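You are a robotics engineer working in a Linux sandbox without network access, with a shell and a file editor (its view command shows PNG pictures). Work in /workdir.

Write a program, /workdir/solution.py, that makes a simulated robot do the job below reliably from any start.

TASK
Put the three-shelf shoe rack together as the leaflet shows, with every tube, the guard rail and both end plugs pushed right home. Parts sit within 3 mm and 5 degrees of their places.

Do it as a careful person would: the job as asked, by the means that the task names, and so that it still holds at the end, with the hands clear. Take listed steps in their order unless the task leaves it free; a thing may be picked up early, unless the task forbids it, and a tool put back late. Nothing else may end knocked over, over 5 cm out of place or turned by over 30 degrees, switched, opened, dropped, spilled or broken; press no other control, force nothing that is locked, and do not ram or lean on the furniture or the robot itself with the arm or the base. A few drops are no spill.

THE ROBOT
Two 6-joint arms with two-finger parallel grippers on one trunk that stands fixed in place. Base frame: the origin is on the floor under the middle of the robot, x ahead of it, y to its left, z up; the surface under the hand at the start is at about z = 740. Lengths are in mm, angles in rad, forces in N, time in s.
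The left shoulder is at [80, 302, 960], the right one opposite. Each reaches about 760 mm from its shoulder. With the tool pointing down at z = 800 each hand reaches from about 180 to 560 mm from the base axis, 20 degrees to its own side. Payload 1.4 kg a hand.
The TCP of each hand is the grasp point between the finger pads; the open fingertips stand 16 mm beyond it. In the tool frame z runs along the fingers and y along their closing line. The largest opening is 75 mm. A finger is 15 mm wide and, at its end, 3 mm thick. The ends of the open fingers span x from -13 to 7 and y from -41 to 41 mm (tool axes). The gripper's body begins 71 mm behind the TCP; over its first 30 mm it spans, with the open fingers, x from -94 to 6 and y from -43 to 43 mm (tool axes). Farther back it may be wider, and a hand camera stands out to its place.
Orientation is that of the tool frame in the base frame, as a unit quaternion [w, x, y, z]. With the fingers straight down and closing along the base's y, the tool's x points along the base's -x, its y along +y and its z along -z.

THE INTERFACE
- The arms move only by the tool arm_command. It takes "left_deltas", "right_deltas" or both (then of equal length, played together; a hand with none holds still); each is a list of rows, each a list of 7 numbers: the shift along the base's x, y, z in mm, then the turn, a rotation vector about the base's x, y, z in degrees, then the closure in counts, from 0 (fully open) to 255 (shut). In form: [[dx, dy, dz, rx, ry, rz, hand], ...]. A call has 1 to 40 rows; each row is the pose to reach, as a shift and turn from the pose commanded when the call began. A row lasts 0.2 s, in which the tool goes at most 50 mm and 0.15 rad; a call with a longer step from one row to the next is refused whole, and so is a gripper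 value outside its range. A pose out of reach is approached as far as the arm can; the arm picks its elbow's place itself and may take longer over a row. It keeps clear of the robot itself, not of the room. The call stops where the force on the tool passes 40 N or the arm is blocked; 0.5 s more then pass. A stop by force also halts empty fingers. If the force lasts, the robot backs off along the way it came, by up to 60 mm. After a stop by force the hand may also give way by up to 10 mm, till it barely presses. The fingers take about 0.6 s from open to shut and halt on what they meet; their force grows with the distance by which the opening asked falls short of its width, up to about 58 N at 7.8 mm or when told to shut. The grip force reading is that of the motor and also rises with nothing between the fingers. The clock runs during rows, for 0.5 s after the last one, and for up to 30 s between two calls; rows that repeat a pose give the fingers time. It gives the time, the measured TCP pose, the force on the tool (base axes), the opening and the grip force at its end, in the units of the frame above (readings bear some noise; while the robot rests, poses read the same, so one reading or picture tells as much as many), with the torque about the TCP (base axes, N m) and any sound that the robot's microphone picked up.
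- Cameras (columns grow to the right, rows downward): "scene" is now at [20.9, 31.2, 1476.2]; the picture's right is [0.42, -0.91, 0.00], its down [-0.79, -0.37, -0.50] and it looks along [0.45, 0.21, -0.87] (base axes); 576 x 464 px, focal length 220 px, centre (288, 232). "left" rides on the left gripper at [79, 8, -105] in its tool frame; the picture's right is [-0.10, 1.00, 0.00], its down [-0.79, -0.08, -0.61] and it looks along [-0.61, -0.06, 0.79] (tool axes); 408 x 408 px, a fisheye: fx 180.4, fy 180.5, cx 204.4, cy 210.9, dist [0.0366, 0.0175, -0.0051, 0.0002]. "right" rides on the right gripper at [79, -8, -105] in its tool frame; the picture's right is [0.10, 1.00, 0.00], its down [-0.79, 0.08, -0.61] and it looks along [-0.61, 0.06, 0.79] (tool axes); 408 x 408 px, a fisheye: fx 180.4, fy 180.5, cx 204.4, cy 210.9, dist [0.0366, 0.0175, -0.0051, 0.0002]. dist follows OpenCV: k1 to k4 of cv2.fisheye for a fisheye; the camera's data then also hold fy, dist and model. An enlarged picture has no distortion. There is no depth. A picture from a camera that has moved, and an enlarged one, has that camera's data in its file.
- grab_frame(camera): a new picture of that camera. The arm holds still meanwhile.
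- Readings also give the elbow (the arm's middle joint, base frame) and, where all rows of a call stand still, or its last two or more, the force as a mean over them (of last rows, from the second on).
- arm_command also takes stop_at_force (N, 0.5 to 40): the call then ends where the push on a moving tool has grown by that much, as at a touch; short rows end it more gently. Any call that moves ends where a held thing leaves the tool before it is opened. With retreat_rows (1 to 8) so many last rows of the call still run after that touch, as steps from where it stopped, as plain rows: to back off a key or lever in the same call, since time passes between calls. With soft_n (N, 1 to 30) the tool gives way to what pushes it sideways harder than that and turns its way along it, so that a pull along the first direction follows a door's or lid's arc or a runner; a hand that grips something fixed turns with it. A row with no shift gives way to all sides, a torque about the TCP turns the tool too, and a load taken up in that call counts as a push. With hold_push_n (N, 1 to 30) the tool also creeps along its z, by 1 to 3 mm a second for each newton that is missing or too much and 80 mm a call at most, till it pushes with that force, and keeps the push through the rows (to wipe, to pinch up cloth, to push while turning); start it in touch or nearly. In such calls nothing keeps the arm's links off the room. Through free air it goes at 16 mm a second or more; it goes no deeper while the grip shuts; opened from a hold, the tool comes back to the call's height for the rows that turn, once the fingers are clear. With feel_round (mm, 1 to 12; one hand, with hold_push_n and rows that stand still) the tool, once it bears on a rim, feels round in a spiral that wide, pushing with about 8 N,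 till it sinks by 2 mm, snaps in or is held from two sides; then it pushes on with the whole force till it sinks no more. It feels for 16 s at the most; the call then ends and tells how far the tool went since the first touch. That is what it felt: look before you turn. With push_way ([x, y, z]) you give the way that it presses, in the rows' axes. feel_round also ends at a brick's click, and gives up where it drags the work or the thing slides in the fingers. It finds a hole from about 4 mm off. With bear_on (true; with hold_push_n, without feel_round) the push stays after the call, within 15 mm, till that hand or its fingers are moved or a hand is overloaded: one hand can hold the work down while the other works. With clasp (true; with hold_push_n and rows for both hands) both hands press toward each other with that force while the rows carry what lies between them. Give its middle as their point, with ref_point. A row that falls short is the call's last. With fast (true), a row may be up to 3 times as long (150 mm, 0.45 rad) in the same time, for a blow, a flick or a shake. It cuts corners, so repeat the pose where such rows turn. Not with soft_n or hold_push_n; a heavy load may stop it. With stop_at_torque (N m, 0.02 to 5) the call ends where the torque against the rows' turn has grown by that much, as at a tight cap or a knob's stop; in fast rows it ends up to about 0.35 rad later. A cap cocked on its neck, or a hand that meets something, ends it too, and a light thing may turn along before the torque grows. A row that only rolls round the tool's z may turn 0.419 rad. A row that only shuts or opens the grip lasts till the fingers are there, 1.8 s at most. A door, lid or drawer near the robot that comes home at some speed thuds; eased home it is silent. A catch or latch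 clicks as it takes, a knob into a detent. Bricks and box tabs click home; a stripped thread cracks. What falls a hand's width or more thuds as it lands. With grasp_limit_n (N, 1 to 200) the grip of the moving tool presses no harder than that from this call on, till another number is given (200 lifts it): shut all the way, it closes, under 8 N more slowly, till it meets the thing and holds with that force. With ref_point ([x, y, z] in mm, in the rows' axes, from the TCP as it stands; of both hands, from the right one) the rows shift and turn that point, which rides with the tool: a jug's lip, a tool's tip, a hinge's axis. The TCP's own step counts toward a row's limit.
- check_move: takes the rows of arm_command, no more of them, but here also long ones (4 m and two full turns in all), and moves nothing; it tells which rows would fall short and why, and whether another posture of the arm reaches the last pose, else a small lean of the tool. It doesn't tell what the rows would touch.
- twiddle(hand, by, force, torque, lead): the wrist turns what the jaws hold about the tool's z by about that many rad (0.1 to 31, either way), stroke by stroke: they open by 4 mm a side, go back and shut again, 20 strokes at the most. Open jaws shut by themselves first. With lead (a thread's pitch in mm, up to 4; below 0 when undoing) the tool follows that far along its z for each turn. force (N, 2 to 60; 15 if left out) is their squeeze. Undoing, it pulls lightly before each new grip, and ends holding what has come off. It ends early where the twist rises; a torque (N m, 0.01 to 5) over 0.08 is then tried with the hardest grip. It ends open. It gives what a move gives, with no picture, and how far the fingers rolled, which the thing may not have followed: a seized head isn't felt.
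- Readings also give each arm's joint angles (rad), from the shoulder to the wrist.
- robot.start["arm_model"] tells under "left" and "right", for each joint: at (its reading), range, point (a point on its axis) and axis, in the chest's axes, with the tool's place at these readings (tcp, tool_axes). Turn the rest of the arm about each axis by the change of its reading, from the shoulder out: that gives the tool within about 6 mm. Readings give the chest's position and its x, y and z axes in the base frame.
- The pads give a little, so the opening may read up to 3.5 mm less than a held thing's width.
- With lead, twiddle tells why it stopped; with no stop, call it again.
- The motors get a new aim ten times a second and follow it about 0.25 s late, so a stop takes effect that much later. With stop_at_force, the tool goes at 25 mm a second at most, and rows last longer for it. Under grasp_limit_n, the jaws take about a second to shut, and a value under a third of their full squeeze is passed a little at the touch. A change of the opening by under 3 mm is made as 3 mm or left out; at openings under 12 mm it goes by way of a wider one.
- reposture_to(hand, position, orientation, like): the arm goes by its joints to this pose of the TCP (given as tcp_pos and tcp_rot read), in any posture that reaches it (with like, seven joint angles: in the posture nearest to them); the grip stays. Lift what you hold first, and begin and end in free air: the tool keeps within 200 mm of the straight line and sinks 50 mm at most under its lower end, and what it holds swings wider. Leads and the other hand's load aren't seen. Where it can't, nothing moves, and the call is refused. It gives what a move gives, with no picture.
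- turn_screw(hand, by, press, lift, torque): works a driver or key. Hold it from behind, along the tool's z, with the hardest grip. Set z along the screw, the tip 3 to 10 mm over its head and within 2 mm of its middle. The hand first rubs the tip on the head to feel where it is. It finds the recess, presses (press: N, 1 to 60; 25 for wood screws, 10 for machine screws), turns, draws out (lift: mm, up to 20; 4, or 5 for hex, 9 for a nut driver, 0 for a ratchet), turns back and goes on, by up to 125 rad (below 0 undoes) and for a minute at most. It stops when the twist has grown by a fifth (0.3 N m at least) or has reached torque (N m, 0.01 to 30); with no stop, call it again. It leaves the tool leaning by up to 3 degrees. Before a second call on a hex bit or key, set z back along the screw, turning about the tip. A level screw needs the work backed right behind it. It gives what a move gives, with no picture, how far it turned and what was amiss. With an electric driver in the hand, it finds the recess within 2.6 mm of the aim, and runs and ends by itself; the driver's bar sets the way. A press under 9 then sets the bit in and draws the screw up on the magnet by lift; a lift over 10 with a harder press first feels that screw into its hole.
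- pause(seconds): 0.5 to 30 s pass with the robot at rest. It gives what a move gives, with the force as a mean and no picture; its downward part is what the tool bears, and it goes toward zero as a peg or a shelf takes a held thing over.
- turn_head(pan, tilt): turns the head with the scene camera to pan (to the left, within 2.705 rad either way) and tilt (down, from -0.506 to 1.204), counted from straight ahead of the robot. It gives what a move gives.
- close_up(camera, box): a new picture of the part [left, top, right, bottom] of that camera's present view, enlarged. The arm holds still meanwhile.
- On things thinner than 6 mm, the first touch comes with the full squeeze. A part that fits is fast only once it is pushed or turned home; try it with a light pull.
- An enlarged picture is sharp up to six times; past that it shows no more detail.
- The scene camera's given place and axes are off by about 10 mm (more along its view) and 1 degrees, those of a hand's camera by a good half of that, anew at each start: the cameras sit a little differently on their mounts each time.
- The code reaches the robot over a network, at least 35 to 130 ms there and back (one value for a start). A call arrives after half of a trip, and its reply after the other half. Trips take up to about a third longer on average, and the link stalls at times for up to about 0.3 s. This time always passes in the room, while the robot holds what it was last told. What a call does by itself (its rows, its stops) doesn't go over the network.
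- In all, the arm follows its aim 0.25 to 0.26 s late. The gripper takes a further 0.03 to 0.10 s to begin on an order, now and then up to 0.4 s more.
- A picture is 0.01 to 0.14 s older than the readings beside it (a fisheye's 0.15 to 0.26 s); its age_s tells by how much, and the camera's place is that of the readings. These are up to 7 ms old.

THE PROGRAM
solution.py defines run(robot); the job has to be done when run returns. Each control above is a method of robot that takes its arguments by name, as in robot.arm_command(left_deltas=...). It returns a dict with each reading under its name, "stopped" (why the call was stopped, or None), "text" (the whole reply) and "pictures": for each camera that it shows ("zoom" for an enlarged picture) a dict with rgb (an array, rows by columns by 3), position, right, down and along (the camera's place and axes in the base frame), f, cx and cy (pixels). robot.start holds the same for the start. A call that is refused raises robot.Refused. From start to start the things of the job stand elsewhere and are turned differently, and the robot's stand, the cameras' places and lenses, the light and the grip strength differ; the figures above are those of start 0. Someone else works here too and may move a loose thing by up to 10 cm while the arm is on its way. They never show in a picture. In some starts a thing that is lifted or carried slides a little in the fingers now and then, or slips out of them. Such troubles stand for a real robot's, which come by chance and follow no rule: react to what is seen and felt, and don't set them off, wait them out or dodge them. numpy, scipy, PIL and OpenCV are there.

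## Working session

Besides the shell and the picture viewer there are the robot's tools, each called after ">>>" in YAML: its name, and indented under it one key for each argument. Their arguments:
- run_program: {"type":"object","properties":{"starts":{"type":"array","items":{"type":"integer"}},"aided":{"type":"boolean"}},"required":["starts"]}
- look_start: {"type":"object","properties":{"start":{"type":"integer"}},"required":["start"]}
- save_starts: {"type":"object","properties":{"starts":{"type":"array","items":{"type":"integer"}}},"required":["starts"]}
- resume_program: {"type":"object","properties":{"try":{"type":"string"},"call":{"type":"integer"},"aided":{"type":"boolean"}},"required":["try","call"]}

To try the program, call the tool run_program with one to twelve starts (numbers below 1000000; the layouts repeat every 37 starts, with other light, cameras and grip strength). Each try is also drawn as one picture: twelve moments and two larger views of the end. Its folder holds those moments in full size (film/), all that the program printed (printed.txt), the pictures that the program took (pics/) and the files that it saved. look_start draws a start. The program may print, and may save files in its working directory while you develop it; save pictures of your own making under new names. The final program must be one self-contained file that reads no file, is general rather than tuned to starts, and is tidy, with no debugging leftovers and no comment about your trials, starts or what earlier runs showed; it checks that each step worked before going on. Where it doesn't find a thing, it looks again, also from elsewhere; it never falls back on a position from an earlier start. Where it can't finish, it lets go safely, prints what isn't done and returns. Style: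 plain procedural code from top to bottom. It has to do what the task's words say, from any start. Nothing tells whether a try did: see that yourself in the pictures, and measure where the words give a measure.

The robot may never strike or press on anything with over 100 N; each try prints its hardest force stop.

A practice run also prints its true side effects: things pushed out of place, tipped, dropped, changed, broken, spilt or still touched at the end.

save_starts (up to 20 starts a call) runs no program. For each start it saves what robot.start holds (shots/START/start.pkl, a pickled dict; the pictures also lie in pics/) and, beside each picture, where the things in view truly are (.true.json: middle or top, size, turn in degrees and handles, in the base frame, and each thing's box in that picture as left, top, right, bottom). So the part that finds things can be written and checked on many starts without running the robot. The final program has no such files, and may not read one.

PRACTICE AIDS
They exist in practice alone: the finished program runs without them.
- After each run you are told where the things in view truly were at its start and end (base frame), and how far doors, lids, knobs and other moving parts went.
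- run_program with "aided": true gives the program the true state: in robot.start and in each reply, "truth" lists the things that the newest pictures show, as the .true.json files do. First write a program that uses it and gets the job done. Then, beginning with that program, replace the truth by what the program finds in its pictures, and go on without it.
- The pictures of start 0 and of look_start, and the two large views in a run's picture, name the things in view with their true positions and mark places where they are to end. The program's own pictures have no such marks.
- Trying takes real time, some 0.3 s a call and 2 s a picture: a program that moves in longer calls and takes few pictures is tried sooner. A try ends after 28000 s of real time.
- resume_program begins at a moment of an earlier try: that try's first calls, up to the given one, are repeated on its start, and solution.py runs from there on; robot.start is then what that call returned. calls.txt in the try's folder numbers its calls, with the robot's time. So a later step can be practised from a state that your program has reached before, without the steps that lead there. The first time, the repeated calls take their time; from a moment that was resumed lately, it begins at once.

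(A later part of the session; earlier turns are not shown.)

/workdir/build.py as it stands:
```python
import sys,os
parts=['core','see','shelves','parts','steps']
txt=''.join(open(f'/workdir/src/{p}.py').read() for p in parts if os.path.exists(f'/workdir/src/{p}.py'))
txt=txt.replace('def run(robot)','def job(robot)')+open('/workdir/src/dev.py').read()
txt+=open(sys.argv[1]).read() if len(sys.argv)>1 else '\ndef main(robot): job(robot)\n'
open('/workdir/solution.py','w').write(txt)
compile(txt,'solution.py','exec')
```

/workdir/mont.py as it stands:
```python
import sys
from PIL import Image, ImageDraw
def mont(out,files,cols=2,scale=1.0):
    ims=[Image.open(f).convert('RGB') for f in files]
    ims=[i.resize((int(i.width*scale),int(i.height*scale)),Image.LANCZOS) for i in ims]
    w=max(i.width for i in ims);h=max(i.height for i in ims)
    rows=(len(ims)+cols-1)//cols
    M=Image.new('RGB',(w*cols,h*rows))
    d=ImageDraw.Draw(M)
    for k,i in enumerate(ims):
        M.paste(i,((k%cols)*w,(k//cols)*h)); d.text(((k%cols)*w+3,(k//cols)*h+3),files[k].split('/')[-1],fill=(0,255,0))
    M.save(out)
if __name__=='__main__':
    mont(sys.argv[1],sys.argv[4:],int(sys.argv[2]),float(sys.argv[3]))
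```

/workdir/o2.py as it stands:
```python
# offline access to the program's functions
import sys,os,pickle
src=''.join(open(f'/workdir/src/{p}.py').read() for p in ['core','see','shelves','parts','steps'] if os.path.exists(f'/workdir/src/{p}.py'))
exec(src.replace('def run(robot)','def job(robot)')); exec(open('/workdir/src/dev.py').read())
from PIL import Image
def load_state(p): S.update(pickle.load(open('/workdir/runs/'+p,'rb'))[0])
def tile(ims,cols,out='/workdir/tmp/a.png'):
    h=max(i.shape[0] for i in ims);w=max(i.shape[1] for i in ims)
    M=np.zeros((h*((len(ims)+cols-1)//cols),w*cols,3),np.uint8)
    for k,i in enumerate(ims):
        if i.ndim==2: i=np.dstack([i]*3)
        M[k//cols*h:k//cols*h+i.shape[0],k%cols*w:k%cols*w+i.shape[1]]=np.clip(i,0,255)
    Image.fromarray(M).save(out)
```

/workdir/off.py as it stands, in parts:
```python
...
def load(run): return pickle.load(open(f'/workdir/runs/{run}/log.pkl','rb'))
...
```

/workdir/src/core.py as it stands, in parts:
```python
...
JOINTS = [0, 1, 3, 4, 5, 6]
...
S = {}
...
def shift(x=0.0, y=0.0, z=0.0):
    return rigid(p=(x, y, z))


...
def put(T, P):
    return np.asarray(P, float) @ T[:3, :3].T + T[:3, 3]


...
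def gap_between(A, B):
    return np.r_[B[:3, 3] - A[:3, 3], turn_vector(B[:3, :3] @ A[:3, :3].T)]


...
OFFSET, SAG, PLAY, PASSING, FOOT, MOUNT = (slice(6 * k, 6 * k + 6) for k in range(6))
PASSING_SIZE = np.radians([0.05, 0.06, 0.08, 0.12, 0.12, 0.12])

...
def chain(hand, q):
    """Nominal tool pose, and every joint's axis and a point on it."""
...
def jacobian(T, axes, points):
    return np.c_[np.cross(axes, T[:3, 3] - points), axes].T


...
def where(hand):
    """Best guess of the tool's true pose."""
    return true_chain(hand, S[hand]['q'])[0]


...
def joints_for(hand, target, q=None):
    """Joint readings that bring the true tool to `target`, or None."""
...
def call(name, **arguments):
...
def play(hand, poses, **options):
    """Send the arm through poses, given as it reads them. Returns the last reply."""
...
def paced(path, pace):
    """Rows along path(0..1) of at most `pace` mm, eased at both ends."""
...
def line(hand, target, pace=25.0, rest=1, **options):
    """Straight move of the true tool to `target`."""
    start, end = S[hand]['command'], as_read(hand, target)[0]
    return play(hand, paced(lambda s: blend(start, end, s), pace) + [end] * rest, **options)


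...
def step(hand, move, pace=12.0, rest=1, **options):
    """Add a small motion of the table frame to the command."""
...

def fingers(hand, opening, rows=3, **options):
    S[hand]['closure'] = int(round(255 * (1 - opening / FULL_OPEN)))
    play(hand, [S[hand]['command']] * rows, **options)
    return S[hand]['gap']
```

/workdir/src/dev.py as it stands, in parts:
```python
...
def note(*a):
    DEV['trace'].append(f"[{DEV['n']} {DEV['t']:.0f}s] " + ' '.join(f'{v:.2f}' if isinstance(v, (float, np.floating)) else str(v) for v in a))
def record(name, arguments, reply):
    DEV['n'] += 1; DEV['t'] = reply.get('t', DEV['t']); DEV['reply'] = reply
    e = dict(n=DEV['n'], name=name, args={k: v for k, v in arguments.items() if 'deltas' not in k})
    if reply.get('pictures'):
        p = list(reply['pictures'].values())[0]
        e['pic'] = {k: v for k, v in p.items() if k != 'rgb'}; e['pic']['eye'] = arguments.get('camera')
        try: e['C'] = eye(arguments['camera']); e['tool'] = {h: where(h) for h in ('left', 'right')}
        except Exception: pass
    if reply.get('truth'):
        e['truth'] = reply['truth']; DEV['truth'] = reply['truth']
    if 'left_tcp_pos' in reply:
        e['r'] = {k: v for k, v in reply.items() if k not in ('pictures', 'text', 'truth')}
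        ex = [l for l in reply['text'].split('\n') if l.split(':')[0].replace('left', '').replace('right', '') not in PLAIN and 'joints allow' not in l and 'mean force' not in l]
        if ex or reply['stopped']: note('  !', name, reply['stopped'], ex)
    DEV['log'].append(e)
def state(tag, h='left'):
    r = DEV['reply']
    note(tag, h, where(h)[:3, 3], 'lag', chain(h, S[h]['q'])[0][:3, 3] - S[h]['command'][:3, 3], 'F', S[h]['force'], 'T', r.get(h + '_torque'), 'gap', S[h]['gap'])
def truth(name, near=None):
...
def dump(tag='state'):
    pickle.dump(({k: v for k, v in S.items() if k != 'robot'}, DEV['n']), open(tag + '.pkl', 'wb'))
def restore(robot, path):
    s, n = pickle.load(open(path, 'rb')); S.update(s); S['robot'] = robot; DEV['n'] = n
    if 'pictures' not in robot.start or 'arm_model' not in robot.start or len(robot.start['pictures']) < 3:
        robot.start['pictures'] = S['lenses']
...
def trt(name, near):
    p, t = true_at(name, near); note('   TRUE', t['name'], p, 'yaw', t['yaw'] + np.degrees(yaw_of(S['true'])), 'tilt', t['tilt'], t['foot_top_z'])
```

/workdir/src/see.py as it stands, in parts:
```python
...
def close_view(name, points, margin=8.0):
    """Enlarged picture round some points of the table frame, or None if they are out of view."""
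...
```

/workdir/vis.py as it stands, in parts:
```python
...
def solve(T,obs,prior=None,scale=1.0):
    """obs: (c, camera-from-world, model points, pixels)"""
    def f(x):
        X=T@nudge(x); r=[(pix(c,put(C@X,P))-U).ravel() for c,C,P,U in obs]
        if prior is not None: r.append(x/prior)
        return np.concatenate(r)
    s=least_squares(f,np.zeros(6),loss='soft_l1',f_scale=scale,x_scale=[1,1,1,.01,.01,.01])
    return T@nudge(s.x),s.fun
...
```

```bash
cd /workdir && cat runs/011_start1/trace.txt | head -40; cd runs/011_start1/pics; python3 /workdir/mont.py /workdir/tmp/a.png 4 0.7 $(ls *.png | grep -v '^000' | tail -13 | head -12)
```

```text
[88 108s] locate left 0 0 [-0. -0.  0.  0.  0.  0.]
[90 111s] [-0.08 -0.51 -1.35]
[90 111s] above left [703.   142.9  941.35] lag [-0.5   2.53  4.39] F [ 5.4 -0.1  1.9] T [0.03, 0.07, -0.01] gap 8.80
[90 111s] locate left 0 0 [-0. -0. -0.  0.  0.  0.]
[90 111s] [-0.08 -0.51 -1.35]
[95 111s]    TRUE upright rack tube [705.11 141.82 877.  ] yaw -103.07 tilt 1 [794.0, 960.0]
[95 111s] tip [703.27 143.   794.35] [703.18 142.49 778.  ]
[98 116s] locate right 2 179 [-1.   -0.01 -0.4   0.19 -0.03  0.15]
[102 118s] down left [701.97 143.1  933.75] lag [-1.59  2.75  0.78] F [-7.8  2.7 -0.6] T [0.0, -0.03, -0.01] gap 8.60
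[102 118s] tip [-1.8   0.85  8.75]
[103 119s] down left [702.2  142.88 931.98] lag [-1.38  2.55  3.02] F [-0.4 -0.3  0. ] T [0.03, -0.01, -0.02] gap 8.60
[103 119s] tip [-1.05  0.5   6.98]
[104 120s] down left [703.19 142.45 930.12] lag [-0.39  2.2   5.17] F [0.  0.1 0.6] T [0.03, 0.03, -0.02] gap 8.60
[104 120s] tip [ 0.58 -0.06  5.12]
[105 122s] down left [702.56 142.42 924.86] lag [-1.05  2.19  3.91] F [-1.7  0.6  0.9] T [0.02, 0.01, -0.02] gap 8.60
[105 122s] tip [-0.79  0.09 -0.14]
[106 123s] down left [703.2  142.   920.15] lag [-0.46  1.76  3.22] F [0.1 1.3 0.1] T [0.0, 0.02, 0.04] gap 8.60
[106 123s] tip [ 0.2  -0.43 -4.85]
[107 124s] down left [703.11 142.45 918.07] lag [-0.56  2.22  5.13] F [ 0.2 -0.4  1.1] T [0.02, 0.05, 0.02] gap 8.60
[107 124s] tip [ 0.2   0.01 -6.93]
[108 126s] down left [703.09 142.27 913.21] lag [-0.62  2.06  4.28] F [-0.4 -0.1  0.7] T [0.0, 0.04, 0.0] gap 8.60
[108 126s] tip [  0.15  -0.17 -11.79]
[109 127s] down left [702.9  142.04 910.19] lag [-0.84  1.84  5.26] F [-0.6  0.3  1. ] T [0.02, 0.06, -0.03] gap 8.60
[109 127s] tip [ -0.06  -0.38 -14.81]
[112 127s]    TRUE upright rack tube [704.12 140.8  847.  ] yaw -103.07 tilt 1 [764.0, 929.0]
```

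View /workdir/tmp/a.png

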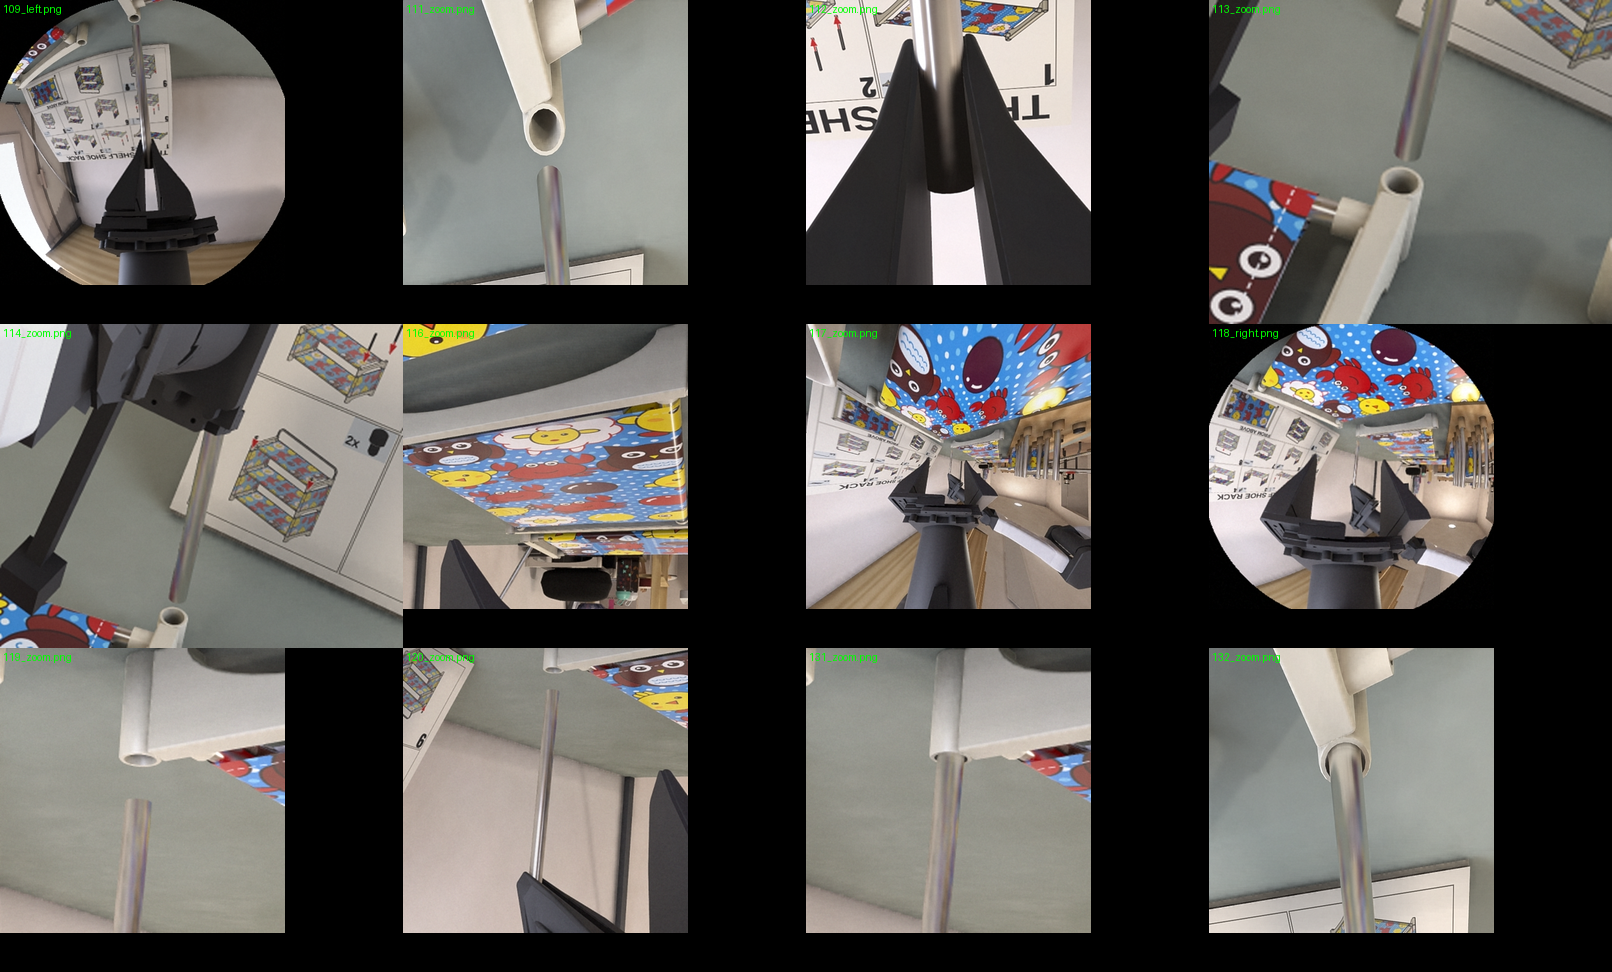

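```bash
cd /workdir && tail -1 runs/011_start1/calls.txt; cat > e8.py <<'E'
def main(robot):
    restore(robot, '/workdir/runs/011_start1/end.pkl')
    h = 'left'; P = S['P']; s = S['s']; tip = S['tip']
    for k in range(12):
        r = step(h, shift(z=-4), 4, rest=2); state('down'); note('tip', put(where(h), tip) - s)
        if k % 3 == 2 or r['stopped']: close_view('right', [s, s + [0, 0, 180]], 15); trt('tube', s + [0, 0, 100])
        if r['stopped'] or S[h]['force'][2] > 33: break
    dump('pushed')
    step(h, shift(z=-(S[h]['command'][2, 3] - chain(h, S[h]['q'])[0][2, 3])), 4, rest=2); state('eased')
    for k in range(5):
        r = step(h, shift(z=4), 4, rest=2); state('up'); note('tip', put(where(h), tip) - s)
    close_view('right', [s, s + [0, 0, 180]], 15); trt('tube', s + [0, 0, 100]); trt('shelf', s)
E
python3 build.py e8.py
```

```text
112 127.4 s grab_frame
```

>>> resume_program:
  try: "011_start1"
  call: 112
  aided: true

```text
start 1: the program ran to its end; ended at 158 s after 23 calls; force stops 0; side effects: rack tube is still touched; picture: runs/012_start1/film.png
truly, at the start (base frame, mm): printed rack shelf middle [595.0, 340.0, 759.0], turned -90.0 degrees; printed rack shelf middle [500.0, 750.0, 759.0], turned 0.0 degrees; printed rack shelf middle [500.0, -70.0, 759.0], turned 0.0 degrees; upright rack tube middle [359.0, 294.0, 833.0], turned -90.0 degrees; upright rack tube middle [359.0, 243.0, 833.0], turned -90.0 degrees; upright rack tube middle [359.0, 191.0, 833.0], turned -90.0 degrees; upright rack tube middle [359.0, 138.0, 833.0], turned -90.0 degrees; upright rack tube middle [415.0, 294.0, 833.0], turned -90.0 degrees; upright rack tube middle [415.0, 242.0, 833.0], turned -90.0 degrees; upright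 rack tube middle [415.0, 191.0, 833.0], turned -90.0 degrees; upright rack tube middle [415.0, 138.0, 833.0], turned -90.0 degrees; stiff rack panel middle [309.0, 465.0, 812.0], turned -90.0 degrees; stiff rack panel middle [346.0, 465.0, 812.0], turned -90.0 degrees; stiff rack panel middle [383.0, 465.0, 812.0], turned -90.0 degrees; stiff rack panel middle [420.0, 465.0, 812.0], turned -90.0 degrees; rack end plug middle [309.0, 260.0, 766.0], turned -90.0 degrees
truly, at the end (base frame, mm): printed rack shelf middle [590.0, 344.0, 766.0], turned -92.0 degrees; printed rack shelf middle [500.0, 750.0, 759.0], turned 0.0 degrees; printed rack shelf middle [500.0, -70.0, 759.0], turned 0.0 degrees; upright rack tube middle [704.0, 127.0, 845.0], turned -104.0 degrees; upright rack tube middle [359.0, 243.0, 833.0], turned -90.0 degrees; upright rack tube middle [359.0, 191.0, 833.0], turned -90.0 degrees; upright rack tube middle [359.0, 138.0, 833.0], turned -90.0 degrees; upright rack tube middle [415.0, 294.0, 833.0], turned -90.0 degrees; upright rack tube middle [415.0, 242.0, 833.0], turned -90.0 degrees; upright rack tube middle [415.0, 191.0, 833.0], turned -90.0 degrees; upright rack tube middle [415.0, 138.0, 833.0], turned -90.0 degrees; stiff rack panel middle [309.0, 465.0, 812.0], turned -90.0 degrees; stiff rack panel middle [346.0, 465.0, 812.0], turned -90.0 degrees; stiff rack panel middle [383.0, 465.0, 812.0], turned -90.0 degrees; stiff rack panel middle [420.0, 465.0, 812.0], turned -90.0 degrees; rack end plug middle [309.0, 260.0, 766.0], turned -90.0 degrees
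```

```bash
cd /workdir && cat runs/012_start1/trace.txt | head -70
```

```text
[113 129s] down left [703.48 142.03 908.65] lag [-0.28  1.83  7.73] F [-0.3 -0.4  0.9] T [0.02, 0.08, -0.01] gap 8.60
[113 129s] tip [  1.17  -0.55 -16.35]
[114 131s] down left [704.57 141.52 906.79] lag [0.78 1.32 9.89] F [-0.1 -0.3  1.7] T [0.0, 0.11, -0.01] gap 8.60
[114 131s] tip [  3.14  -1.28 -18.2 ]
[115 132s] down left [705.6  141.53 905.68] lag [ 1.8   1.33 12.79] F [-1.1  0.1  1.9] T [0.05, 0.1, 0.02] gap 8.60
[115 132s] tip [  5.21  -1.55 -19.29]
[116 132s]    TRUE upright rack tube [708.14 139.86 842.  ] yaw -103.07 tilt 0 [760.0, 925.0]
[117 134s] down left [706.77 141.51 904.95] lag [ 3.09  1.84 16.08] F [-8.4  1.3  2.5] T [0.07, 0.15, 0.04] gap 8.60
[117 134s] tip [  7.62  -1.85 -19.99]
[118 135s] down left [708.16 140.62 905.29] lag [ 4.45  0.96 20.43] F [ 0.2 -0.4  3.2] T [0.07, 0.2, 0.04] gap 8.60
[118 135s] tip [ 10.81  -3.2  -19.58]
[119 137s] down left [708.92 140.35 904.97] lag [ 5.19  0.7  24.12] F [-0.3  0.5  2.5] T [0.1, 0.2, 0.02] gap 8.60
[119 137s] tip [ 12.6   -3.73 -19.86]
[120 137s]    TRUE upright rack tube [713.15 138.95 842.  ] yaw -103.07 tilt 1 [760.0, 925.0]
[121 138s] down left [710.28 139.82 904.81] lag [ 6.53  0.17 27.97] F [0.1 0.8 2.9] T [0.09, 0.27, 0.03] gap 8.60
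[121 138s] tip [ 15.32  -4.58 -19.95]
[122 140s] down left [711.18 139.54 904.22] lag [ 7.42 -0.1  31.4 ] F [-0.5 -1.   3.3] T [0.07, 0.27, 0.02] gap 8.80
[122 140s] tip [ 17.05  -5.07 -20.49]
[123 142s] down left [712.87 139.17 904.29] lag [ 9.09 -0.48 35.49] F [0.4 0.6 4.9] T [0.11, 0.33, 0.03] gap 8.80
[123 142s] tip [ 20.55  -5.89 -20.29]
[124 142s]    TRUE upright rack tube [718.17 138.03 842.  ] yaw -103.07 tilt 2 [760.0, 925.0]
[125 143s] down left [714.07 139.23 903.99] lag [10.28 -0.41 39.2 ] F [-0.6 -0.1  4.7] T [0.08, 0.28, 0.0] gap 8.80
[125 143s] tip [ 23.02  -6.15 -20.48]
[126 145s] down left [715.27 138.89 903.46] lag [11.38 -1.04 42.69] F [-0.8  0.5  5.6] T [0.1, 0.29, 0.0] gap 8.80
[126 145s] tip [ 25.41  -6.73 -20.9 ]
[127 146s] down left [716.95 138.61 903.32] lag [13.05 -1.32 46.56] F [-2.9  0.4  4.5] T [0.12, 0.34, 0.0] gap 8.80
[127 146s] tip [ 28.74  -7.41 -20.87]
[128 146s]    TRUE upright rack tube [722.18 137.09 842.  ] yaw -103.07 tilt 2 [760.0, 925.0]
[129 150s] eased left [708.7  140.62 906.12] lag [4.9  0.25 2.71] F [ 0.  -0.3 -1. ] T [-0.08, -0.24, -0.01] gap 8.80
[130 152s] up left [706.43 140.9  905.92] lag [ 2.65  0.55 -1.51] F [-1.8  0.7 -1.5] T [-0.07, -0.23, 0.0] gap 8.80
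[130 152s] tip [  5.41  -1.95 -19.06]
[131 154s] up left [705.08 140.91 906.51] lag [ 1.31  0.56 -4.94] F [ 0.7  0.4 -0.8] T [-0.1, -0.24, -0.01] gap 8.80
[131 154s] tip [  2.95  -1.65 -18.49]
[132 155s] up left [703.53 141.28 906.84] lag [-0.21  0.94 -8.62] F [ 0.8  0.  -1.7] T [-0.08, -0.21, -0.02] gap 8.80
[132 155s] tip [ -0.46  -0.81 -18.16]
[133 157s] up left [702.34 141.54 907.57] lag [ -1.38   1.2  -11.91] F [ 0.3  0.1 -2.6] T [-0.1, -0.22, 0.02] gap 8.80
[133 157s] tip [ -2.91  -0.25 -17.42]
[134 158s] up left [701.72 141.57 909.43] lag [ -1.83   1.78 -14.05] F [-0.3 -0.5 -1.3] T [-0.09, -0.19, -0.01] gap 8.80
[134 158s] tip [ -4.22  -0.19 -15.54]
[135 158s]    TRUE upright rack tube [698.12 140.7  845.  ] yaw -103.07 tilt 5 [762.0, 928.0]
[135 158s]    TRUE printed rack shelf [580.62 355.83 766.  ] yaw -91.07 tilt 3 [740.0, 793.0]
```

```bash
cd /workdir && cat > tmp/k.py <<'E'
exec(open('/workdir/o2.py').read())
load_state('011_start1/end.pkl')
h='left'; C=S[h]['command'].copy()
log=pickle.load(open('runs/012_start1/log.pkl','rb'))
def ik0(T,q):
    for _ in range(30):
        A,ax,pt=chain(h,q); q=q+np.linalg.solve(jacobian(A,ax,pt),gap_between(A,T))
    return q
k=0
for e in log:
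    if 'r' not in e or e['name']!='arm_command': continue
    k+=1
    if k>12: break
    r=e['r']; q=np.array(r['left_joint angles'])[JOINTS]
    C=shift(z=-4)@C
    qc=ik0(C,q); A,ax,pt=chain(h,q); J=jacobian(A,ax,pt); J[:3]/=1000
    tau=J.T@np.r_[r['left_contact_force'],r['left_torque']]
    print(np.round((qc-q)*1000,1),np.round(tau,2))
print(q)
print(r.keys())
E
python3 tmp/k.py; python3 - <<'E'
import pickle
log=pickle.load(open('/workdir/runs/012_start1/log.pkl','rb'))
print(log[10]['r'])
E
```

```text
[ 0.7 15.9 -3.9 -5.3 -5.2 -1.2] [ 0.32 -0.5  -0.27 -0.06 -0.09  0.02]
[ 0.7 16.  -0.3 -2.9 -5.2 -1.2] [ 0.22 -1.   -0.63 -0.21 -0.07  0.03]
[ 1.7 18.2  0.8  0.7 -5.2 -1.2] [ 0.11 -1.08 -0.5  -0.08 -0.   -0.  ]
[ 1.7 21.7  1.5  5.5 -5.2 -1.2] [ 0.58 -1.03  0.77  0.98 -0.1   0.03]
[ 1.7 26.4  0.8 14.5 -5.2 -1.2] [ 0.19 -1.91 -1.26 -0.45 -0.01  0.02]
[ 1.7 31.3  1.8 16.6 -5.2 -1.2] [-0.29 -1.4  -0.8  -0.2   0.11 -0.05]
[ 0.7 34.4  5.4 20.9 -5.2 -1.2] [-0.57 -1.62 -0.97 -0.27  0.17 -0.04]
[ 0.7 35.8  7.6 19.4 -5.2 -1.2] [ 0.73 -1.89 -1.13 -0.33 -0.16  0.06]
[ 0.7 40.3  8.4 29.  -5.2 -1.2] [-0.5  -2.91 -1.87 -0.66  0.15 -0.04]
[ 1.7 44.   8.9 33.8 -5.2 -1.2] [ 0.17 -2.8  -1.69 -0.57 -0.04  0.01]
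[ 0.7 45.9 10.1 36.8 -7.2 -1.2] [-0.19 -3.37 -2.   -0.69  0.06 -0.03]
[ 0.7 49.  11.9 44.9 -7.2 -1.2] [ 0.25 -2.48 -1.07 -0.15 -0.04 -0.01]
[ 0.27  0.99  1.07 -0.07  1.58  0.01]
dict_keys(['stopped', 't', 'left_tcp_pos', 'left_tcp_rot', 'left_contact_force', 'left_mean force', 'left_torque', 'left_finger_gap', 'left_grip_force', 'left_joint angles', 'left_elbow', 'right_tcp_pos', 'right_tcp_rot', 'right_contact_force', 'right_mean force', 'right_torque', 'right_finger_gap', 'right_grip_force', 'right_joint angles', 'right_elbow', "left joints allow a turn about the tool's z of", 'chest position', 'chest axes', 'head pan, tilt'])
{'stopped': None, 't': 141.7, 'left_tcp_pos': [719.1, 122.9, 906.8], 'left_tcp_rot': [0.528, 0.103, 0.84, -0.068], 'left_contact_force': [0.4, 0.6, 4.9], 'left_mean force': [-0.54, 0.47, 4.93], 'left_torque': [0.11, 0.33, 0.03], 'left_finger_gap': 8.8, 'left_grip_force': 50.9, 'left_joint angles': [0.265, 0.977, 0.0, 1.063, -0.024, 1.581, 0.012], 'left_elbow': [291.0, 238.1, 1107.9], 'right_tcp_pos': [559.1, -78.3, 905.5], 'right_tcp_rot': [0.39, -0.354, 0.83, 0.182], 'right_contact_force': [-0.3, -0.8, 0.6], 'right_mean force': [-0.5, -0.23, 0.38], 'right_torque': [0.01, -0.02, -0.02], 'right_finger_gap': 75.0, 'right_grip_force': 0.1, 'right_joint angles': [0.323, 0.579, 0.0, 1.58, 0.161, 1.176, -0.309], 'right_elbow': [215.9, -248.0, 1181.0], "left joints allow a turn about the tool's z of": [2.094, -1.92], 'chest position': [-0.1, -0.1, 959.8], 'chest axes': [[1.0, 0.0, 0.0001], [0.0, 1.0, 0.0], [-0.0001, 0.0, 1.0]], 'head pan, tilt': [0.422, 0.901]}
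```

```bash
cd /workdir && python3 - <<'E'
s=open('src/core.py').read()
s=s.replace('''def fingers(''','''def lean_on(hand, q, force, point=None, pace=20.0, rest=2, **options):
    """Command the joints so far beyond `q` that the tool presses with `force` at `point`."""
    T, axes, points = chain(hand, q)
    at = T if point is None else T @ shift(*point)
    last = q + jacobian(at, axes, points)[:3].T @ force / 1000 / STIFFNESS
    first = joints_as_told(hand)
    poses = paced(lambda s: chain(hand, first + s * (last - first))[0], pace)
    return play(hand, poses + poses[-1:] * rest, **options)


def joints_as_told(hand):
    q = S[hand]['q']
    for _ in range(20):
        T, axes, points = chain(hand, q)
        change = np.linalg.lstsq(jacobian(T, axes, points), gap_between(T, S[hand]['command']), rcond=None)[0]
        q = q + change / max(1, np.abs(change).max() / 0.2)
    return q


def fingers(''')
s=s.replace("PASSING_SIZE =","STIFFNESS = np.array([80.0, 80.0, 80.0, 10.0, 10.0, 10.0])\nPASSING_SIZE =",1)
open('src/core.py','w').write(s)
s=open('src/dev.py').read()
s=s.replace("'F', S[h]['force'], 'T', r.get(h + '_torque'), 'gap', S[h]['gap'])","'F', np.array(r.get(h + '_mean force', S[h]['force'])), 'T', r.get(h + '_torque'), 'gap', S[h]['gap'], 'pitch', np.degrees(np.arcsin(-where(h)[2, 2])))")
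s=s.replace("        e['r'] = {","        e['rows'] = {k: v[-1] for k, v in arguments.items() if 'deltas' in k}; e['cmd0'] = {h: S[h]['command'] for h in ('left', 'right') if h in S}\n        e['r'] = {")
open('src/dev.py','w').write(s)
E
cat > e8.py <<'E'
def main(robot):
    restore(robot, '/workdir/runs/011_start1/end.pkl')
    h = 'left'; P = S['P']; s = S['s']; tip = S['tip']
    q0 = joints_for(h, shift(z=-4) @ where(h), S[h]['q'])
    for f in (2, 4, 7, 10, 14, 18, 22, 26, 30, 20, 10, 0, -1, -2, -3):
        r = lean_on(h, q0, np.array([0, 0, -f])); state(f'press {f}'); note('tip', put(where(h), tip) - s, 'dq', 1000 * (S[h]['q'] - q0))
        if f in (2, 10, 18, 30, 0, -3) or r['stopped']: close_view('right', [s, s + [0, 0, 180]], 15); trt('tube', s + [0, 0, 100]); trt('shelf', s)
        if r['stopped']: break
E
python3 build.py e8.py
```

```text
(no output)
```

>>> resume_program:
  try: "011_start1"
  call: 112
  aided: true

```text
start 1: the program ran to its end; ended at 134 s after 6 calls; force stops 0; side effects: rack tube is still touched; picture: runs/013_start1/film.png
truly, at the start (base frame, mm): printed rack shelf middle [595.0, 340.0, 759.0], turned -90.0 degrees; printed rack shelf middle [500.0, 750.0, 759.0], turned 0.0 degrees; printed rack shelf middle [500.0, -70.0, 759.0], turned 0.0 degrees; upright rack tube middle [359.0, 294.0, 833.0], turned -90.0 degrees; upright rack tube middle [359.0, 243.0, 833.0], turned -90.0 degrees; upright rack tube middle [359.0, 191.0, 833.0], turned -90.0 degrees; upright rack tube middle [359.0, 138.0, 833.0], turned -90.0 degrees; upright rack tube middle [415.0, 294.0, 833.0], turned -90.0 degrees; upright rack tube middle [415.0, 242.0, 833.0], turned -90.0 degrees; upright rack tube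 middle [415.0, 191.0, 833.0], turned -90.0 degrees; upright rack tube middle [415.0, 138.0, 833.0], turned -90.0 degrees; stiff rack panel middle [309.0, 465.0, 812.0], turned -90.0 degrees; stiff rack panel middle [346.0, 465.0, 812.0], turned -90.0 degrees; stiff rack panel middle [383.0, 465.0, 812.0], turned -90.0 degrees; stiff rack panel middle [420.0, 465.0, 812.0], turned -90.0 degrees; rack end plug middle [309.0, 260.0, 766.0], turned -90.0 degrees
truly, at the end (base frame, mm): printed rack shelf middle [600.0, 336.0, 759.0], turned -90.0 degrees; printed rack shelf middle [500.0, 750.0, 759.0], turned 0.0 degrees; printed rack shelf middle [500.0, -70.0, 759.0], turned 0.0 degrees; upright rack tube middle [715.0, 126.0, 847.0], turned -104.0 degrees; upright rack tube middle [359.0, 243.0, 833.0], turned -90.0 degrees; upright rack tube middle [359.0, 191.0, 833.0], turned -90.0 degrees; upright rack tube middle [359.0, 138.0, 833.0], turned -90.0 degrees; upright rack tube middle [415.0, 294.0, 833.0], turned -90.0 degrees; upright rack tube middle [415.0, 242.0, 833.0], turned -90.0 degrees; upright rack tube middle [415.0, 191.0, 833.0], turned -90.0 degrees; upright rack tube middle [415.0, 138.0, 833.0], turned -90.0 degrees; stiff rack panel middle [309.0, 465.0, 812.0], turned -90.0 degrees; stiff rack panel middle [346.0, 465.0, 812.0], turned -90.0 degrees; stiff rack panel middle [383.0, 465.0, 812.0], turned -90.0 degrees; stiff rack panel middle [420.0, 465.0, 812.0], turned -90.0 degrees; rack end plug middle [309.0, 260.0, 766.0], turned -90.0 degrees
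```

```bash
cd /workdir && cat runs/013_start1/trace.txt | head -70
```

```text
[113 129s] press 2 left [702.25 142.63 906.35] lag [ 8.46 -1.84 22.14] F [-1.24  0.68  1.61] T [-0.03, -0.1, -0.03] gap 8.60 pitch 29.97
[113 129s] tip [ -0.78   0.47 -18.65] dq [-0.53 -3.55  5.38 -0.94 -0.16 -1.99]
[114 129s]    TRUE upright rack tube [703.12 140.78 844.  ] yaw -103.07 tilt 1 [761.0, 926.0]
[114 129s]    TRUE printed rack shelf [585.7  350.91 759.  ] yaw -89.07 tilt 0 [740.0, 778.0]
[115 131s] press 4 left [701.82 142.94 905.07] lag [18.04 -4.3  42.14] F [-1.36  0.26  3.43] T [-0.03, -0.07, -0.03] gap 8.60 pitch 30.13
[115 131s] tip [ -1.58   0.98 -19.93] dq [-0.85 -3.11  7.64 -0.84 -1.08 -3.01]
[116 132s] press 7 left [701.13 142.72 903.15] lag [34.05 -8.94 70.72] F [-0.21  0.38  5.75] T [-0.05, -0.07, -0.02] gap 8.60 pitch 30.30
[116 132s] tip [ -2.68   0.88 -21.85] dq [-0.18 -2.62 12.27 -3.01 -0.25 -2.97]
[117 134s]   ! arm_command stopped in row 5 (left hand): the arm was blocked; the commanded pose is now the measured one ['stops so far: 1', 'stopped in row 5 (left hand): the arm was blocked; the commanded pose is now the measured one']
[117 134s] press 10 left [706.36 141.59 910.9 ] lag [0. 0. 0.] F [-1.36  0.31  8.82] T [0.01, -0.07, 0.02] gap 8.60 pitch 28.39
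[117 134s] tip [  7.28  -1.49 -14.04] dq [ -1.23  -3.26   7.43 -30.97   0.01  -2.03]
[118 134s]    TRUE upright rack tube [709.14 139.88 847.  ] yaw -103.07 tilt 0 [764.0, 929.0]
[118 134s]    TRUE printed rack shelf [590.75 347.99 759.  ] yaw -89.07 tilt 0 [740.0, 778.0]
```

```bash
cd /workdir && cat > e8.py <<'E'
def main(robot):
    restore(robot, '/workdir/runs/011_start1/end.pkl')
    h = 'left'; P = S['P']; s = S['s']; tip = S['tip']
    q0 = joints_for(h, shift(z=-4) @ where(h), S[h]['q'])
    lean_on(h, q0, np.array([0, 0, -2.0])); state('touch')
    for f in (10, 10, 20, 20, 30, 30):
        r = call('arm_command', left_deltas=[[0, 0, 0, 0, 0, 0, 255]] * 15, hold_push_n=f, push_way=[0, 0, -1], bear_on=True)
        state(f'press {f}'); note('tip', put(where(h), tip) - s, 'dq', 1000 * (S[h]['q'] - q0))
        close_view('right', [s, s + [0, 0, 180]], 15); trt('tube', s + [0, 0, 100]); trt('shelf', s)
        if r['stopped']: break
    r = call('arm_command', left_deltas=[[0, 0, 0, 0, 0, 0, 255]] * 5); state('plain')
    r = call('arm_command', left_deltas=[[0, 0, 5, 0, 0, 0, 255]] * 5); state('plain up')
    close_view('right', [s, s + [0, 0, 180]], 15); trt('tube', s + [0, 0, 100]); trt('shelf', s)
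E
python3 build.py e8.py
```

```text
(no output)
```

>>> resume_program:
  try: "011_start1"
  call: 112
  aided: true

```text
start 1: the program ran to its end; ended at 144 s after 10 calls; force stops 0; side effects: rack tube is still touched; picture: runs/014_start1/film.png
truly, at the start (base frame, mm): printed rack shelf middle [595.0, 340.0, 759.0], turned -90.0 degrees; printed rack shelf middle [500.0, 750.0, 759.0], turned 0.0 degrees; printed rack shelf middle [500.0, -70.0, 759.0], turned 0.0 degrees; upright rack tube middle [359.0, 294.0, 833.0], turned -90.0 degrees; upright rack tube middle [359.0, 243.0, 833.0], turned -90.0 degrees; upright rack tube middle [359.0, 191.0, 833.0], turned -90.0 degrees; upright rack tube middle [359.0, 138.0, 833.0], turned -90.0 degrees; upright rack tube middle [415.0, 294.0, 833.0], turned -90.0 degrees; upright rack tube middle [415.0, 242.0, 833.0], turned -90.0 degrees; upright rack tube middle [415.0, 191.0, 833.0], turned -90.0 degrees; upright rack tube middle [415.0, 138.0, 833.0], turned -90.0 degrees; stiff rack panel middle [309.0, 465.0, 812.0], turned -90.0 degrees; stiff rack panel middle [346.0, 465.0, 812.0], turned -90.0 degrees; stiff rack panel middle [383.0, 465.0, 812.0], turned -90.0 degrees; stiff rack panel middle [420.0, 465.0, 812.0], turned -90.0 degrees; rack end plug middle [309.0, 260.0, 766.0], turned -90.0 degrees
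truly, at the end (base frame, mm): printed rack shelf middle [615.0, 328.0, 771.0], turned -88.0 degrees; printed rack shelf middle [500.0, 750.0, 759.0], turned 0.0 degrees; printed rack shelf middle [500.0, -70.0, 759.0], turned 0.0 degrees; upright rack tube middle [748.0, 119.0, 842.0], turned -103.0 degrees; upright rack tube middle [359.0, 243.0, 833.0], turned -90.0 degrees; upright rack tube middle [359.0, 191.0, 833.0], turned -90.0 degrees; upright rack tube middle [359.0, 138.0, 833.0], turned -90.0 degrees; upright rack tube middle [415.0, 294.0, 833.0], turned -90.0 degrees; upright rack tube middle [415.0, 242.0, 833.0], turned -90.0 degrees; upright rack tube middle [415.0, 191.0, 833.0], turned -90.0 degrees; upright rack tube middle [415.0, 138.0, 833.0], turned -90.0 degrees; stiff rack panel middle [309.0, 465.0, 812.0], turned -90.0 degrees; stiff rack panel middle [346.0, 465.0, 812.0], turned -90.0 degrees; stiff rack panel middle [383.0, 465.0, 812.0], turned -90.0 degrees; stiff rack panel middle [420.0, 465.0, 812.0], turned -90.0 degrees; rack end plug middle [309.0, 260.0, 766.0], turned -90.0 degrees
```

```bash
cd /workdir && cat runs/014_start1/trace.txt | head -70
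```

```text
[113 129s] touch left [702.25 142.63 906.35] lag [ 8.46 -1.84 22.14] F [-1.24  0.68  1.61] T [-0.03, -0.1, -0.03] gap 8.60 pitch 29.97
[114 133s]   ! arm_command None ['left_still pressing with: 10']
[114 133s] press 10 left [712.42 140.4  902.99] lag [18.64 -3.74 18.89] F [-2.    0.57  6.34] T [0.07, 0.31, -0.02] gap 8.80 pitch 25.78
[114 133s] tip [ 19.83  -4.3  -21.61] dq [  -1.67   11.13   48.   -131.61    0.12   -2.06]
[115 133s]    TRUE upright rack tube [716.17 137.99 842.  ] yaw -103.07 tilt 1 [760.0, 925.0]
[115 133s]    TRUE printed rack shelf [595.82 344.07 759.  ] yaw -88.07 tilt 0 [740.0, 778.0]
[116 136s]   ! arm_command None ['left_still pressing with: 10']
[116 136s] press 10 left [721.66 138.04 901.71] lag [27.67 -6.65 17.73] F [-3.78  1.09  8.61] T [0.1, 0.32, -0.01] gap 8.80 pitch 22.24
[116 136s] tip [ 37.84  -8.8  -21.94] dq [  -0.58   33.25   61.93 -229.68    1.85   -1.99]
[117 136s]    TRUE upright rack tube [723.2  136.11 842.  ] yaw -103.07 tilt 1 [760.0, 925.0]
[117 136s]    TRUE printed rack shelf [597.85 342.1  759.  ] yaw -87.07 tilt 0 [740.0, 778.0]
[118 140s]   ! arm_command stopped in row 15 (left hand): the arm was blocked; the commanded pose is now the measured one ['stops so far: 1', 'stopped in row 15 (left hand): the arm was blocked; the commanded pose is now the measured one']
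[118 140s] press 20 left [751.18 131.75 904.98] lag [ 57.05 -12.91  21.39] F [-4.81  1.42 11.59] T [-0.08, -0.34, 0.0] gap 8.80 pitch 10.13
[118 140s] tip [ 96.63 -22.16 -11.27] dq [  -1.73  134.23   42.3  -522.97    7.12   -0.06]
[119 140s]    TRUE upright rack tube [742.25 133.42 843.  ] yaw -102.07 tilt 8 [760.0, 925.0]
[119 140s]    TRUE printed rack shelf [605.9  339.23 771.  ] yaw -87.07 tilt 6 [740.0, 803.0]
[120 142s]   ! arm_command None ['stops so far: 1']
[120 142s] plain left [750.54 132.27 903.07] lag [ 56.41 -12.4   19.47] F [-1.58  0.66  0.  ] T [-0.07, -0.16, 0.02] gap 8.80 pitch 10.63
[121 144s]   ! arm_command None ['stops so far: 1']
[121 144s] plain up left [750.63 132.4  903.34] lag [ 56.52 -12.27  19.74] F [-0.71  0.17 -1.42] T [-0.12, -0.2, 0.02] gap 8.80 pitch 10.81
[122 144s]    TRUE upright rack tube [742.25 133.42 842.  ] yaw -102.07 tilt 8 [760.0, 925.0]
[122 144s]    TRUE printed rack shelf [605.88 340.23 771.  ] yaw -87.07 tilt 6 [740.0, 803.0]
```

```bash
cd /workdir && python3 - <<'E'
s=open('src/core.py').read()
s=s.replace('''def joints_as_told(''','''def pulse(hand, q, force, point=None, pace=30.0, hold=3, keep=0.1):
    """One firm push from the joint readings `q`, eased off again within the call."""
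    T, axes, points = chain(hand, q)
    at = T if point is None else T @ shift(*point)
    give = jacobian(at, axes, points)[:3].T @ force / 1000 / STIFFNESS
    first = joints_as_told(hand)
    rise = paced(lambda s: chain(hand, first + s * (q + give - first))[0], pace)
    fall = paced(lambda s: chain(hand, q + (1 - s * (1 - keep)) * give)[0], pace)
    return play(hand, rise + rise[-1:] * hold + fall + fall[-1:] * 2)


def joints_as_told(''')
open('src/core.py','w').write(s)
E
cat > e8.py <<'E'
def main(robot):
    restore(robot, '/workdir/runs/011_start1/end.pkl')
    h = 'left'; P = S['P']; s = S['s']; tip = S['tip']
    q0 = joints_for(h, shift(z=-4) @ where(h), S[h]['q'])
    lean_on(h, q0, np.array([0, 0, -2.0])); state('touch')
    for f in (8, 11, 15, 20, 25, 30):
        r = pulse(h, q0, np.array([0, 0, -f]), keep=2 / f)
        state(f'press {f}'); note('tip', put(where(h), tip) - s, 'dq', 1000 * (S[h]['q'] - q0))
        close_view('right', [s, s + [0, 0, 180]], 15); trt('tube', s + [0, 0, 100]); trt('shelf', s)
        if r['stopped']: break
    for f in (0, -1.5, -3):
        r = lean_on(h, q0, np.array([0, 0, -f])); state(f'press {f}'); note('tip', put(where(h), tip) - s, 'dq', 1000 * (S[h]['q'] - q0))
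        close_view('right', [s, s + [0, 0, 180]], 15); trt('tube', s + [0, 0, 100]); trt('shelf', s)
E
python3 build.py e8.py
```

```text
(no output)
```

>>> resume_program:
  try: "011_start1"
  call: 112
  aided: true

```text
start 1: the program ran to its end; ended at 155 s after 17 calls; force stops 0; side effects: rack tube is still touched; picture: runs/015_start1/film.png
truly, at the start (base frame, mm): printed rack shelf middle [595.0, 340.0, 759.0], turned -90.0 degrees; printed rack shelf middle [500.0, 750.0, 759.0], turned 0.0 degrees; printed rack shelf middle [500.0, -70.0, 759.0], turned 0.0 degrees; upright rack tube middle [359.0, 294.0, 833.0], turned -90.0 degrees; upright rack tube middle [359.0, 243.0, 833.0], turned -90.0 degrees; upright rack tube middle [359.0, 191.0, 833.0], turned -90.0 degrees; upright rack tube middle [359.0, 138.0, 833.0], turned -90.0 degrees; upright rack tube middle [415.0, 294.0, 833.0], turned -90.0 degrees; upright rack tube middle [415.0, 242.0, 833.0], turned -90.0 degrees; upright rack tube middle [415.0, 191.0, 833.0], turned -90.0 degrees; upright rack tube middle [415.0, 138.0, 833.0], turned -90.0 degrees; stiff rack panel middle [309.0, 465.0, 812.0], turned -90.0 degrees; stiff rack panel middle [346.0, 465.0, 812.0], turned -90.0 degrees; stiff rack panel middle [383.0, 465.0, 812.0], turned -90.0 degrees; stiff rack panel middle [420.0, 465.0, 812.0], turned -90.0 degrees; rack end plug middle [309.0, 260.0, 766.0], turned -90.0 degrees
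truly, at the end (base frame, mm): printed rack shelf middle [596.0, 339.0, 759.0], turned -90.0 degrees; printed rack shelf middle [500.0, 750.0, 759.0], turned 0.0 degrees; printed rack shelf middle [500.0, -70.0, 759.0], turned 0.0 degrees; upright rack tube middle [711.0, 127.0, 843.0], turned -104.0 degrees; upright rack tube middle [359.0, 243.0, 833.0], turned -90.0 degrees; upright rack tube middle [359.0, 191.0, 833.0], turned -90.0 degrees; upright rack tube middle [359.0, 138.0, 833.0], turned -90.0 degrees; upright rack tube middle [415.0, 294.0, 833.0], turned -90.0 degrees; upright rack tube middle [415.0, 242.0, 833.0], turned -90.0 degrees; upright rack tube middle [415.0, 191.0, 833.0], turned -90.0 degrees; upright rack tube middle [415.0, 138.0, 833.0], turned -90.0 degrees; stiff rack panel middle [309.0, 465.0, 812.0], turned -90.0 degrees; stiff rack panel middle [346.0, 465.0, 812.0], turned -90.0 degrees; stiff rack panel middle [383.0, 465.0, 812.0], turned -90.0 degrees; stiff rack panel middle [420.0, 465.0, 812.0], turned -90.0 degrees; rack end plug middle [309.0, 260.0, 766.0], turned -90.0 degrees
```

```bash
cd /workdir && cat runs/015_start1/trace.txt | head -70
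```

```text
[113 129s] touch left [702.33 142.66 906.59] lag [ 8.75 -1.06 22.38] F [-1.57  0.73  1.17] T [-0.03, -0.16, 0.0] gap 8.60 pitch 29.97
[114 133s] press 8 left [702.56 142.5  905.13] lag [ 8.87 -1.58 20.93] F [-4.75  1.49  0.59] T [-0.06, -0.1, -0.01] gap 8.60 pitch 29.98
[114 133s] tip [ -0.47   0.46 -19.86] dq [-0.57 -0.56  4.49 -2.84  1.85 -1.99]
[115 133s]    TRUE upright rack tube [704.12 140.8  842.  ] yaw -103.07 tilt 1 [760.0, 925.0]
[115 133s]    TRUE printed rack shelf [585.7  350.91 759.  ] yaw -89.07 tilt 0 [740.0, 778.0]
[116 137s] press 11 left [701.87 142.53 905.37] lag [ 8.17 -1.53 21.15] F [-1.48  0.5   0.69] T [-0.02, -0.18, 0.01] gap 8.60 pitch 29.92
[116 137s] tip [ -1.01   0.44 -19.63] dq [-0.38 -5.06 12.82 -7.7   1.8  -1.98]
[117 137s]    TRUE upright rack tube [703.12 140.78 842.  ] yaw -103.07 tilt 1 [760.0, 925.0]
[117 137s]    TRUE printed rack shelf [585.7  350.91 759.  ] yaw -89.07 tilt 0 [740.0, 778.0]
[118 142s] press 15 left [702.05 142.45 905.32] lag [ 8.35 -1.64 21.11] F [-1.81  0.19  0.19] T [-0.04, -0.19, 0.01] gap 8.60 pitch 30.07
[118 142s] tip [ -1.26   0.27 -19.68] dq [-0.42 -2.23  5.69 -0.77  1.81  0.02]
[119 142s]    TRUE upright rack tube [703.12 140.78 842.  ] yaw -103.07 tilt 1 [760.0, 925.0]
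[119 142s]    TRUE printed rack shelf [585.7  350.91 759.  ] yaw -89.07 tilt 0 [740.0, 778.0]
[120 148s] press 20 left [701.75 142.54 905.28] lag [ 8.06 -1.52 21.07] F [-3.9   0.86  0.87] T [-0.01, -0.12, 0.03] gap 8.60 pitch 30.11
[120 148s] tip [ -1.6    0.57 -19.72] dq [-0.35 -3.4   7.57 -0.81  1.79 -1.98]
[121 148s]    TRUE upright rack tube [703.12 140.78 842.  ] yaw -103.07 tilt 1 [760.0, 925.0]
[121 148s]    TRUE printed rack shelf [584.7  350.89 759.  ] yaw -89.07 tilt 0 [740.0, 778.0]
[122 151s]   ! arm_command stopped in row 13 (left hand): the arm was blocked; the commanded pose is now the measured one ['stops so far: 1', 'stopped in row 13 (left hand): the arm was blocked; the commanded pose is now the measured one']
[122 151s] press 25 left [703.19 142.28 904.16] lag [0. 0. 0.] F [-11.4   4.1   3.2] T [0.08, 0.25, 0.03] gap 8.80 pitch 28.46
[122 151s] tip [  3.94  -0.75 -20.79] dq [ -1.49 -12.57  51.19 -64.09   0.08  -2.05]
[123 151s]    TRUE upright rack tube [709.14 139.88 842.  ] yaw -103.07 tilt 0 [760.0, 925.0]
[123 151s]    TRUE printed rack shelf [590.75 347.99 759.  ] yaw -88.07 tilt 0 [740.0, 778.0]
[124 152s]   ! arm_command None ['stops so far: 1']
[124 152s] press 0 left [703.73 141.95 905.52] lag [ 1.11  0.65 -0.64] F [-3.58  1.29  0.33] T [-0.06, -0.19, -0.02] gap 8.60 pitch 31.04
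[124 152s] tip [ -1.94   0.49 -19.45] dq [ -1.23  19.28 -48.09  48.28   0.01  -2.03]
[125 152s]    TRUE upright rack tube [704.12 140.8  842.  ] yaw -103.07 tilt 2 [760.0, 925.0]
[125 152s]    TRUE printed rack shelf [585.69 351.91 760.  ] yaw -89.07 tilt 0 [740.0, 780.0]
[126 154s]   ! arm_command None ['stops so far: 1']
[126 154s] press -1.5 left [703.95 141.98 906.13] lag [ -4.71   2.78 -16.95] F [ 2.99 -0.91 -0.02] T [0.02, -0.16, -0.03] gap 8.60 pitch 31.08
[126 154s] tip [ -1.84   0.5  -18.84] dq [ -2.35  20.55 -53.48  53.16  -1.21  -1.98]
[127 154s]    TRUE upright rack tube [704.12 140.8  842.  ] yaw -103.07 tilt 3 [760.0, 925.0]
[127 154s]    TRUE printed rack shelf [584.69 351.89 760.  ] yaw -90.07 tilt 0 [740.0, 780.0]
[128 155s]   ! arm_command None ['stops so far: 1']
[128 155s] press -3 left [704.81 141.7  907.44] lag [ -9.48   3.97 -32.9 ] F [ 8.33 -2.25 -1.22] T [0.04, -0.13, 0.0] gap 8.60 pitch 30.28
[128 155s] tip [  0.97  -0.47 -17.55] dq [ -2.35  14.02 -36.12  28.33  -1.2    0.02]
[129 155s]    TRUE upright rack tube [705.12 140.82 843.  ] yaw -103.07 tilt 2 [760.0, 925.0]
[129 155s]    TRUE printed rack shelf [586.7  350.93 759.  ] yaw -89.07 tilt 0 [740.0, 778.0]
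```

```bash
cd /workdir && cat >> src/dev.py <<'E'
def knobs():
    return eval(open('/workdir/tmp/knobs.txt').read())
E
cat > e8.py <<'E'
def main(robot):
    restore(robot, '/workdir/runs/011_start1/end.pkl')
    h = 'left'; P = S['P']; s = S['s']; tip = S['tip']
    def look(tag):
        state(tag); close_view('right', [s, s + [0, 0, 150]], 15); trt('tube', s + [0, 0, 100]); trt('shelf', s)
    G = where(h); q0 = joints_for(h, shift(z=-4) @ G, S[h]['q'])
    fingers(h, 30); look('let go unpressed'); close_view('right', [s, s + [0, 0, 20]], 10)
    fingers(h, 0); look('held')
    line(h, shift(z=8) @ G); look('pulled 8')
    line(h, G); lean_on(h, q0, np.array([0, 0, -2.0])); pulse(h, q0, np.array([0, 0, -18]), keep=0.05); look('pressed')
    fingers(h, 30); look('let go'); close_view('right', [s, s + [0, 0, 20]], 10)
    line(h, G); fingers(h, 0); look('held')
    for z in (10, 20, 30):
        q = joints_for(h, shift(z=z) @ G, S[h]['q']); lean_on(h, q, np.array([0, 0, 1.0])); look(f'pulled {z}')
E
python3 build.py e8.py
```

```text
(no output)
```

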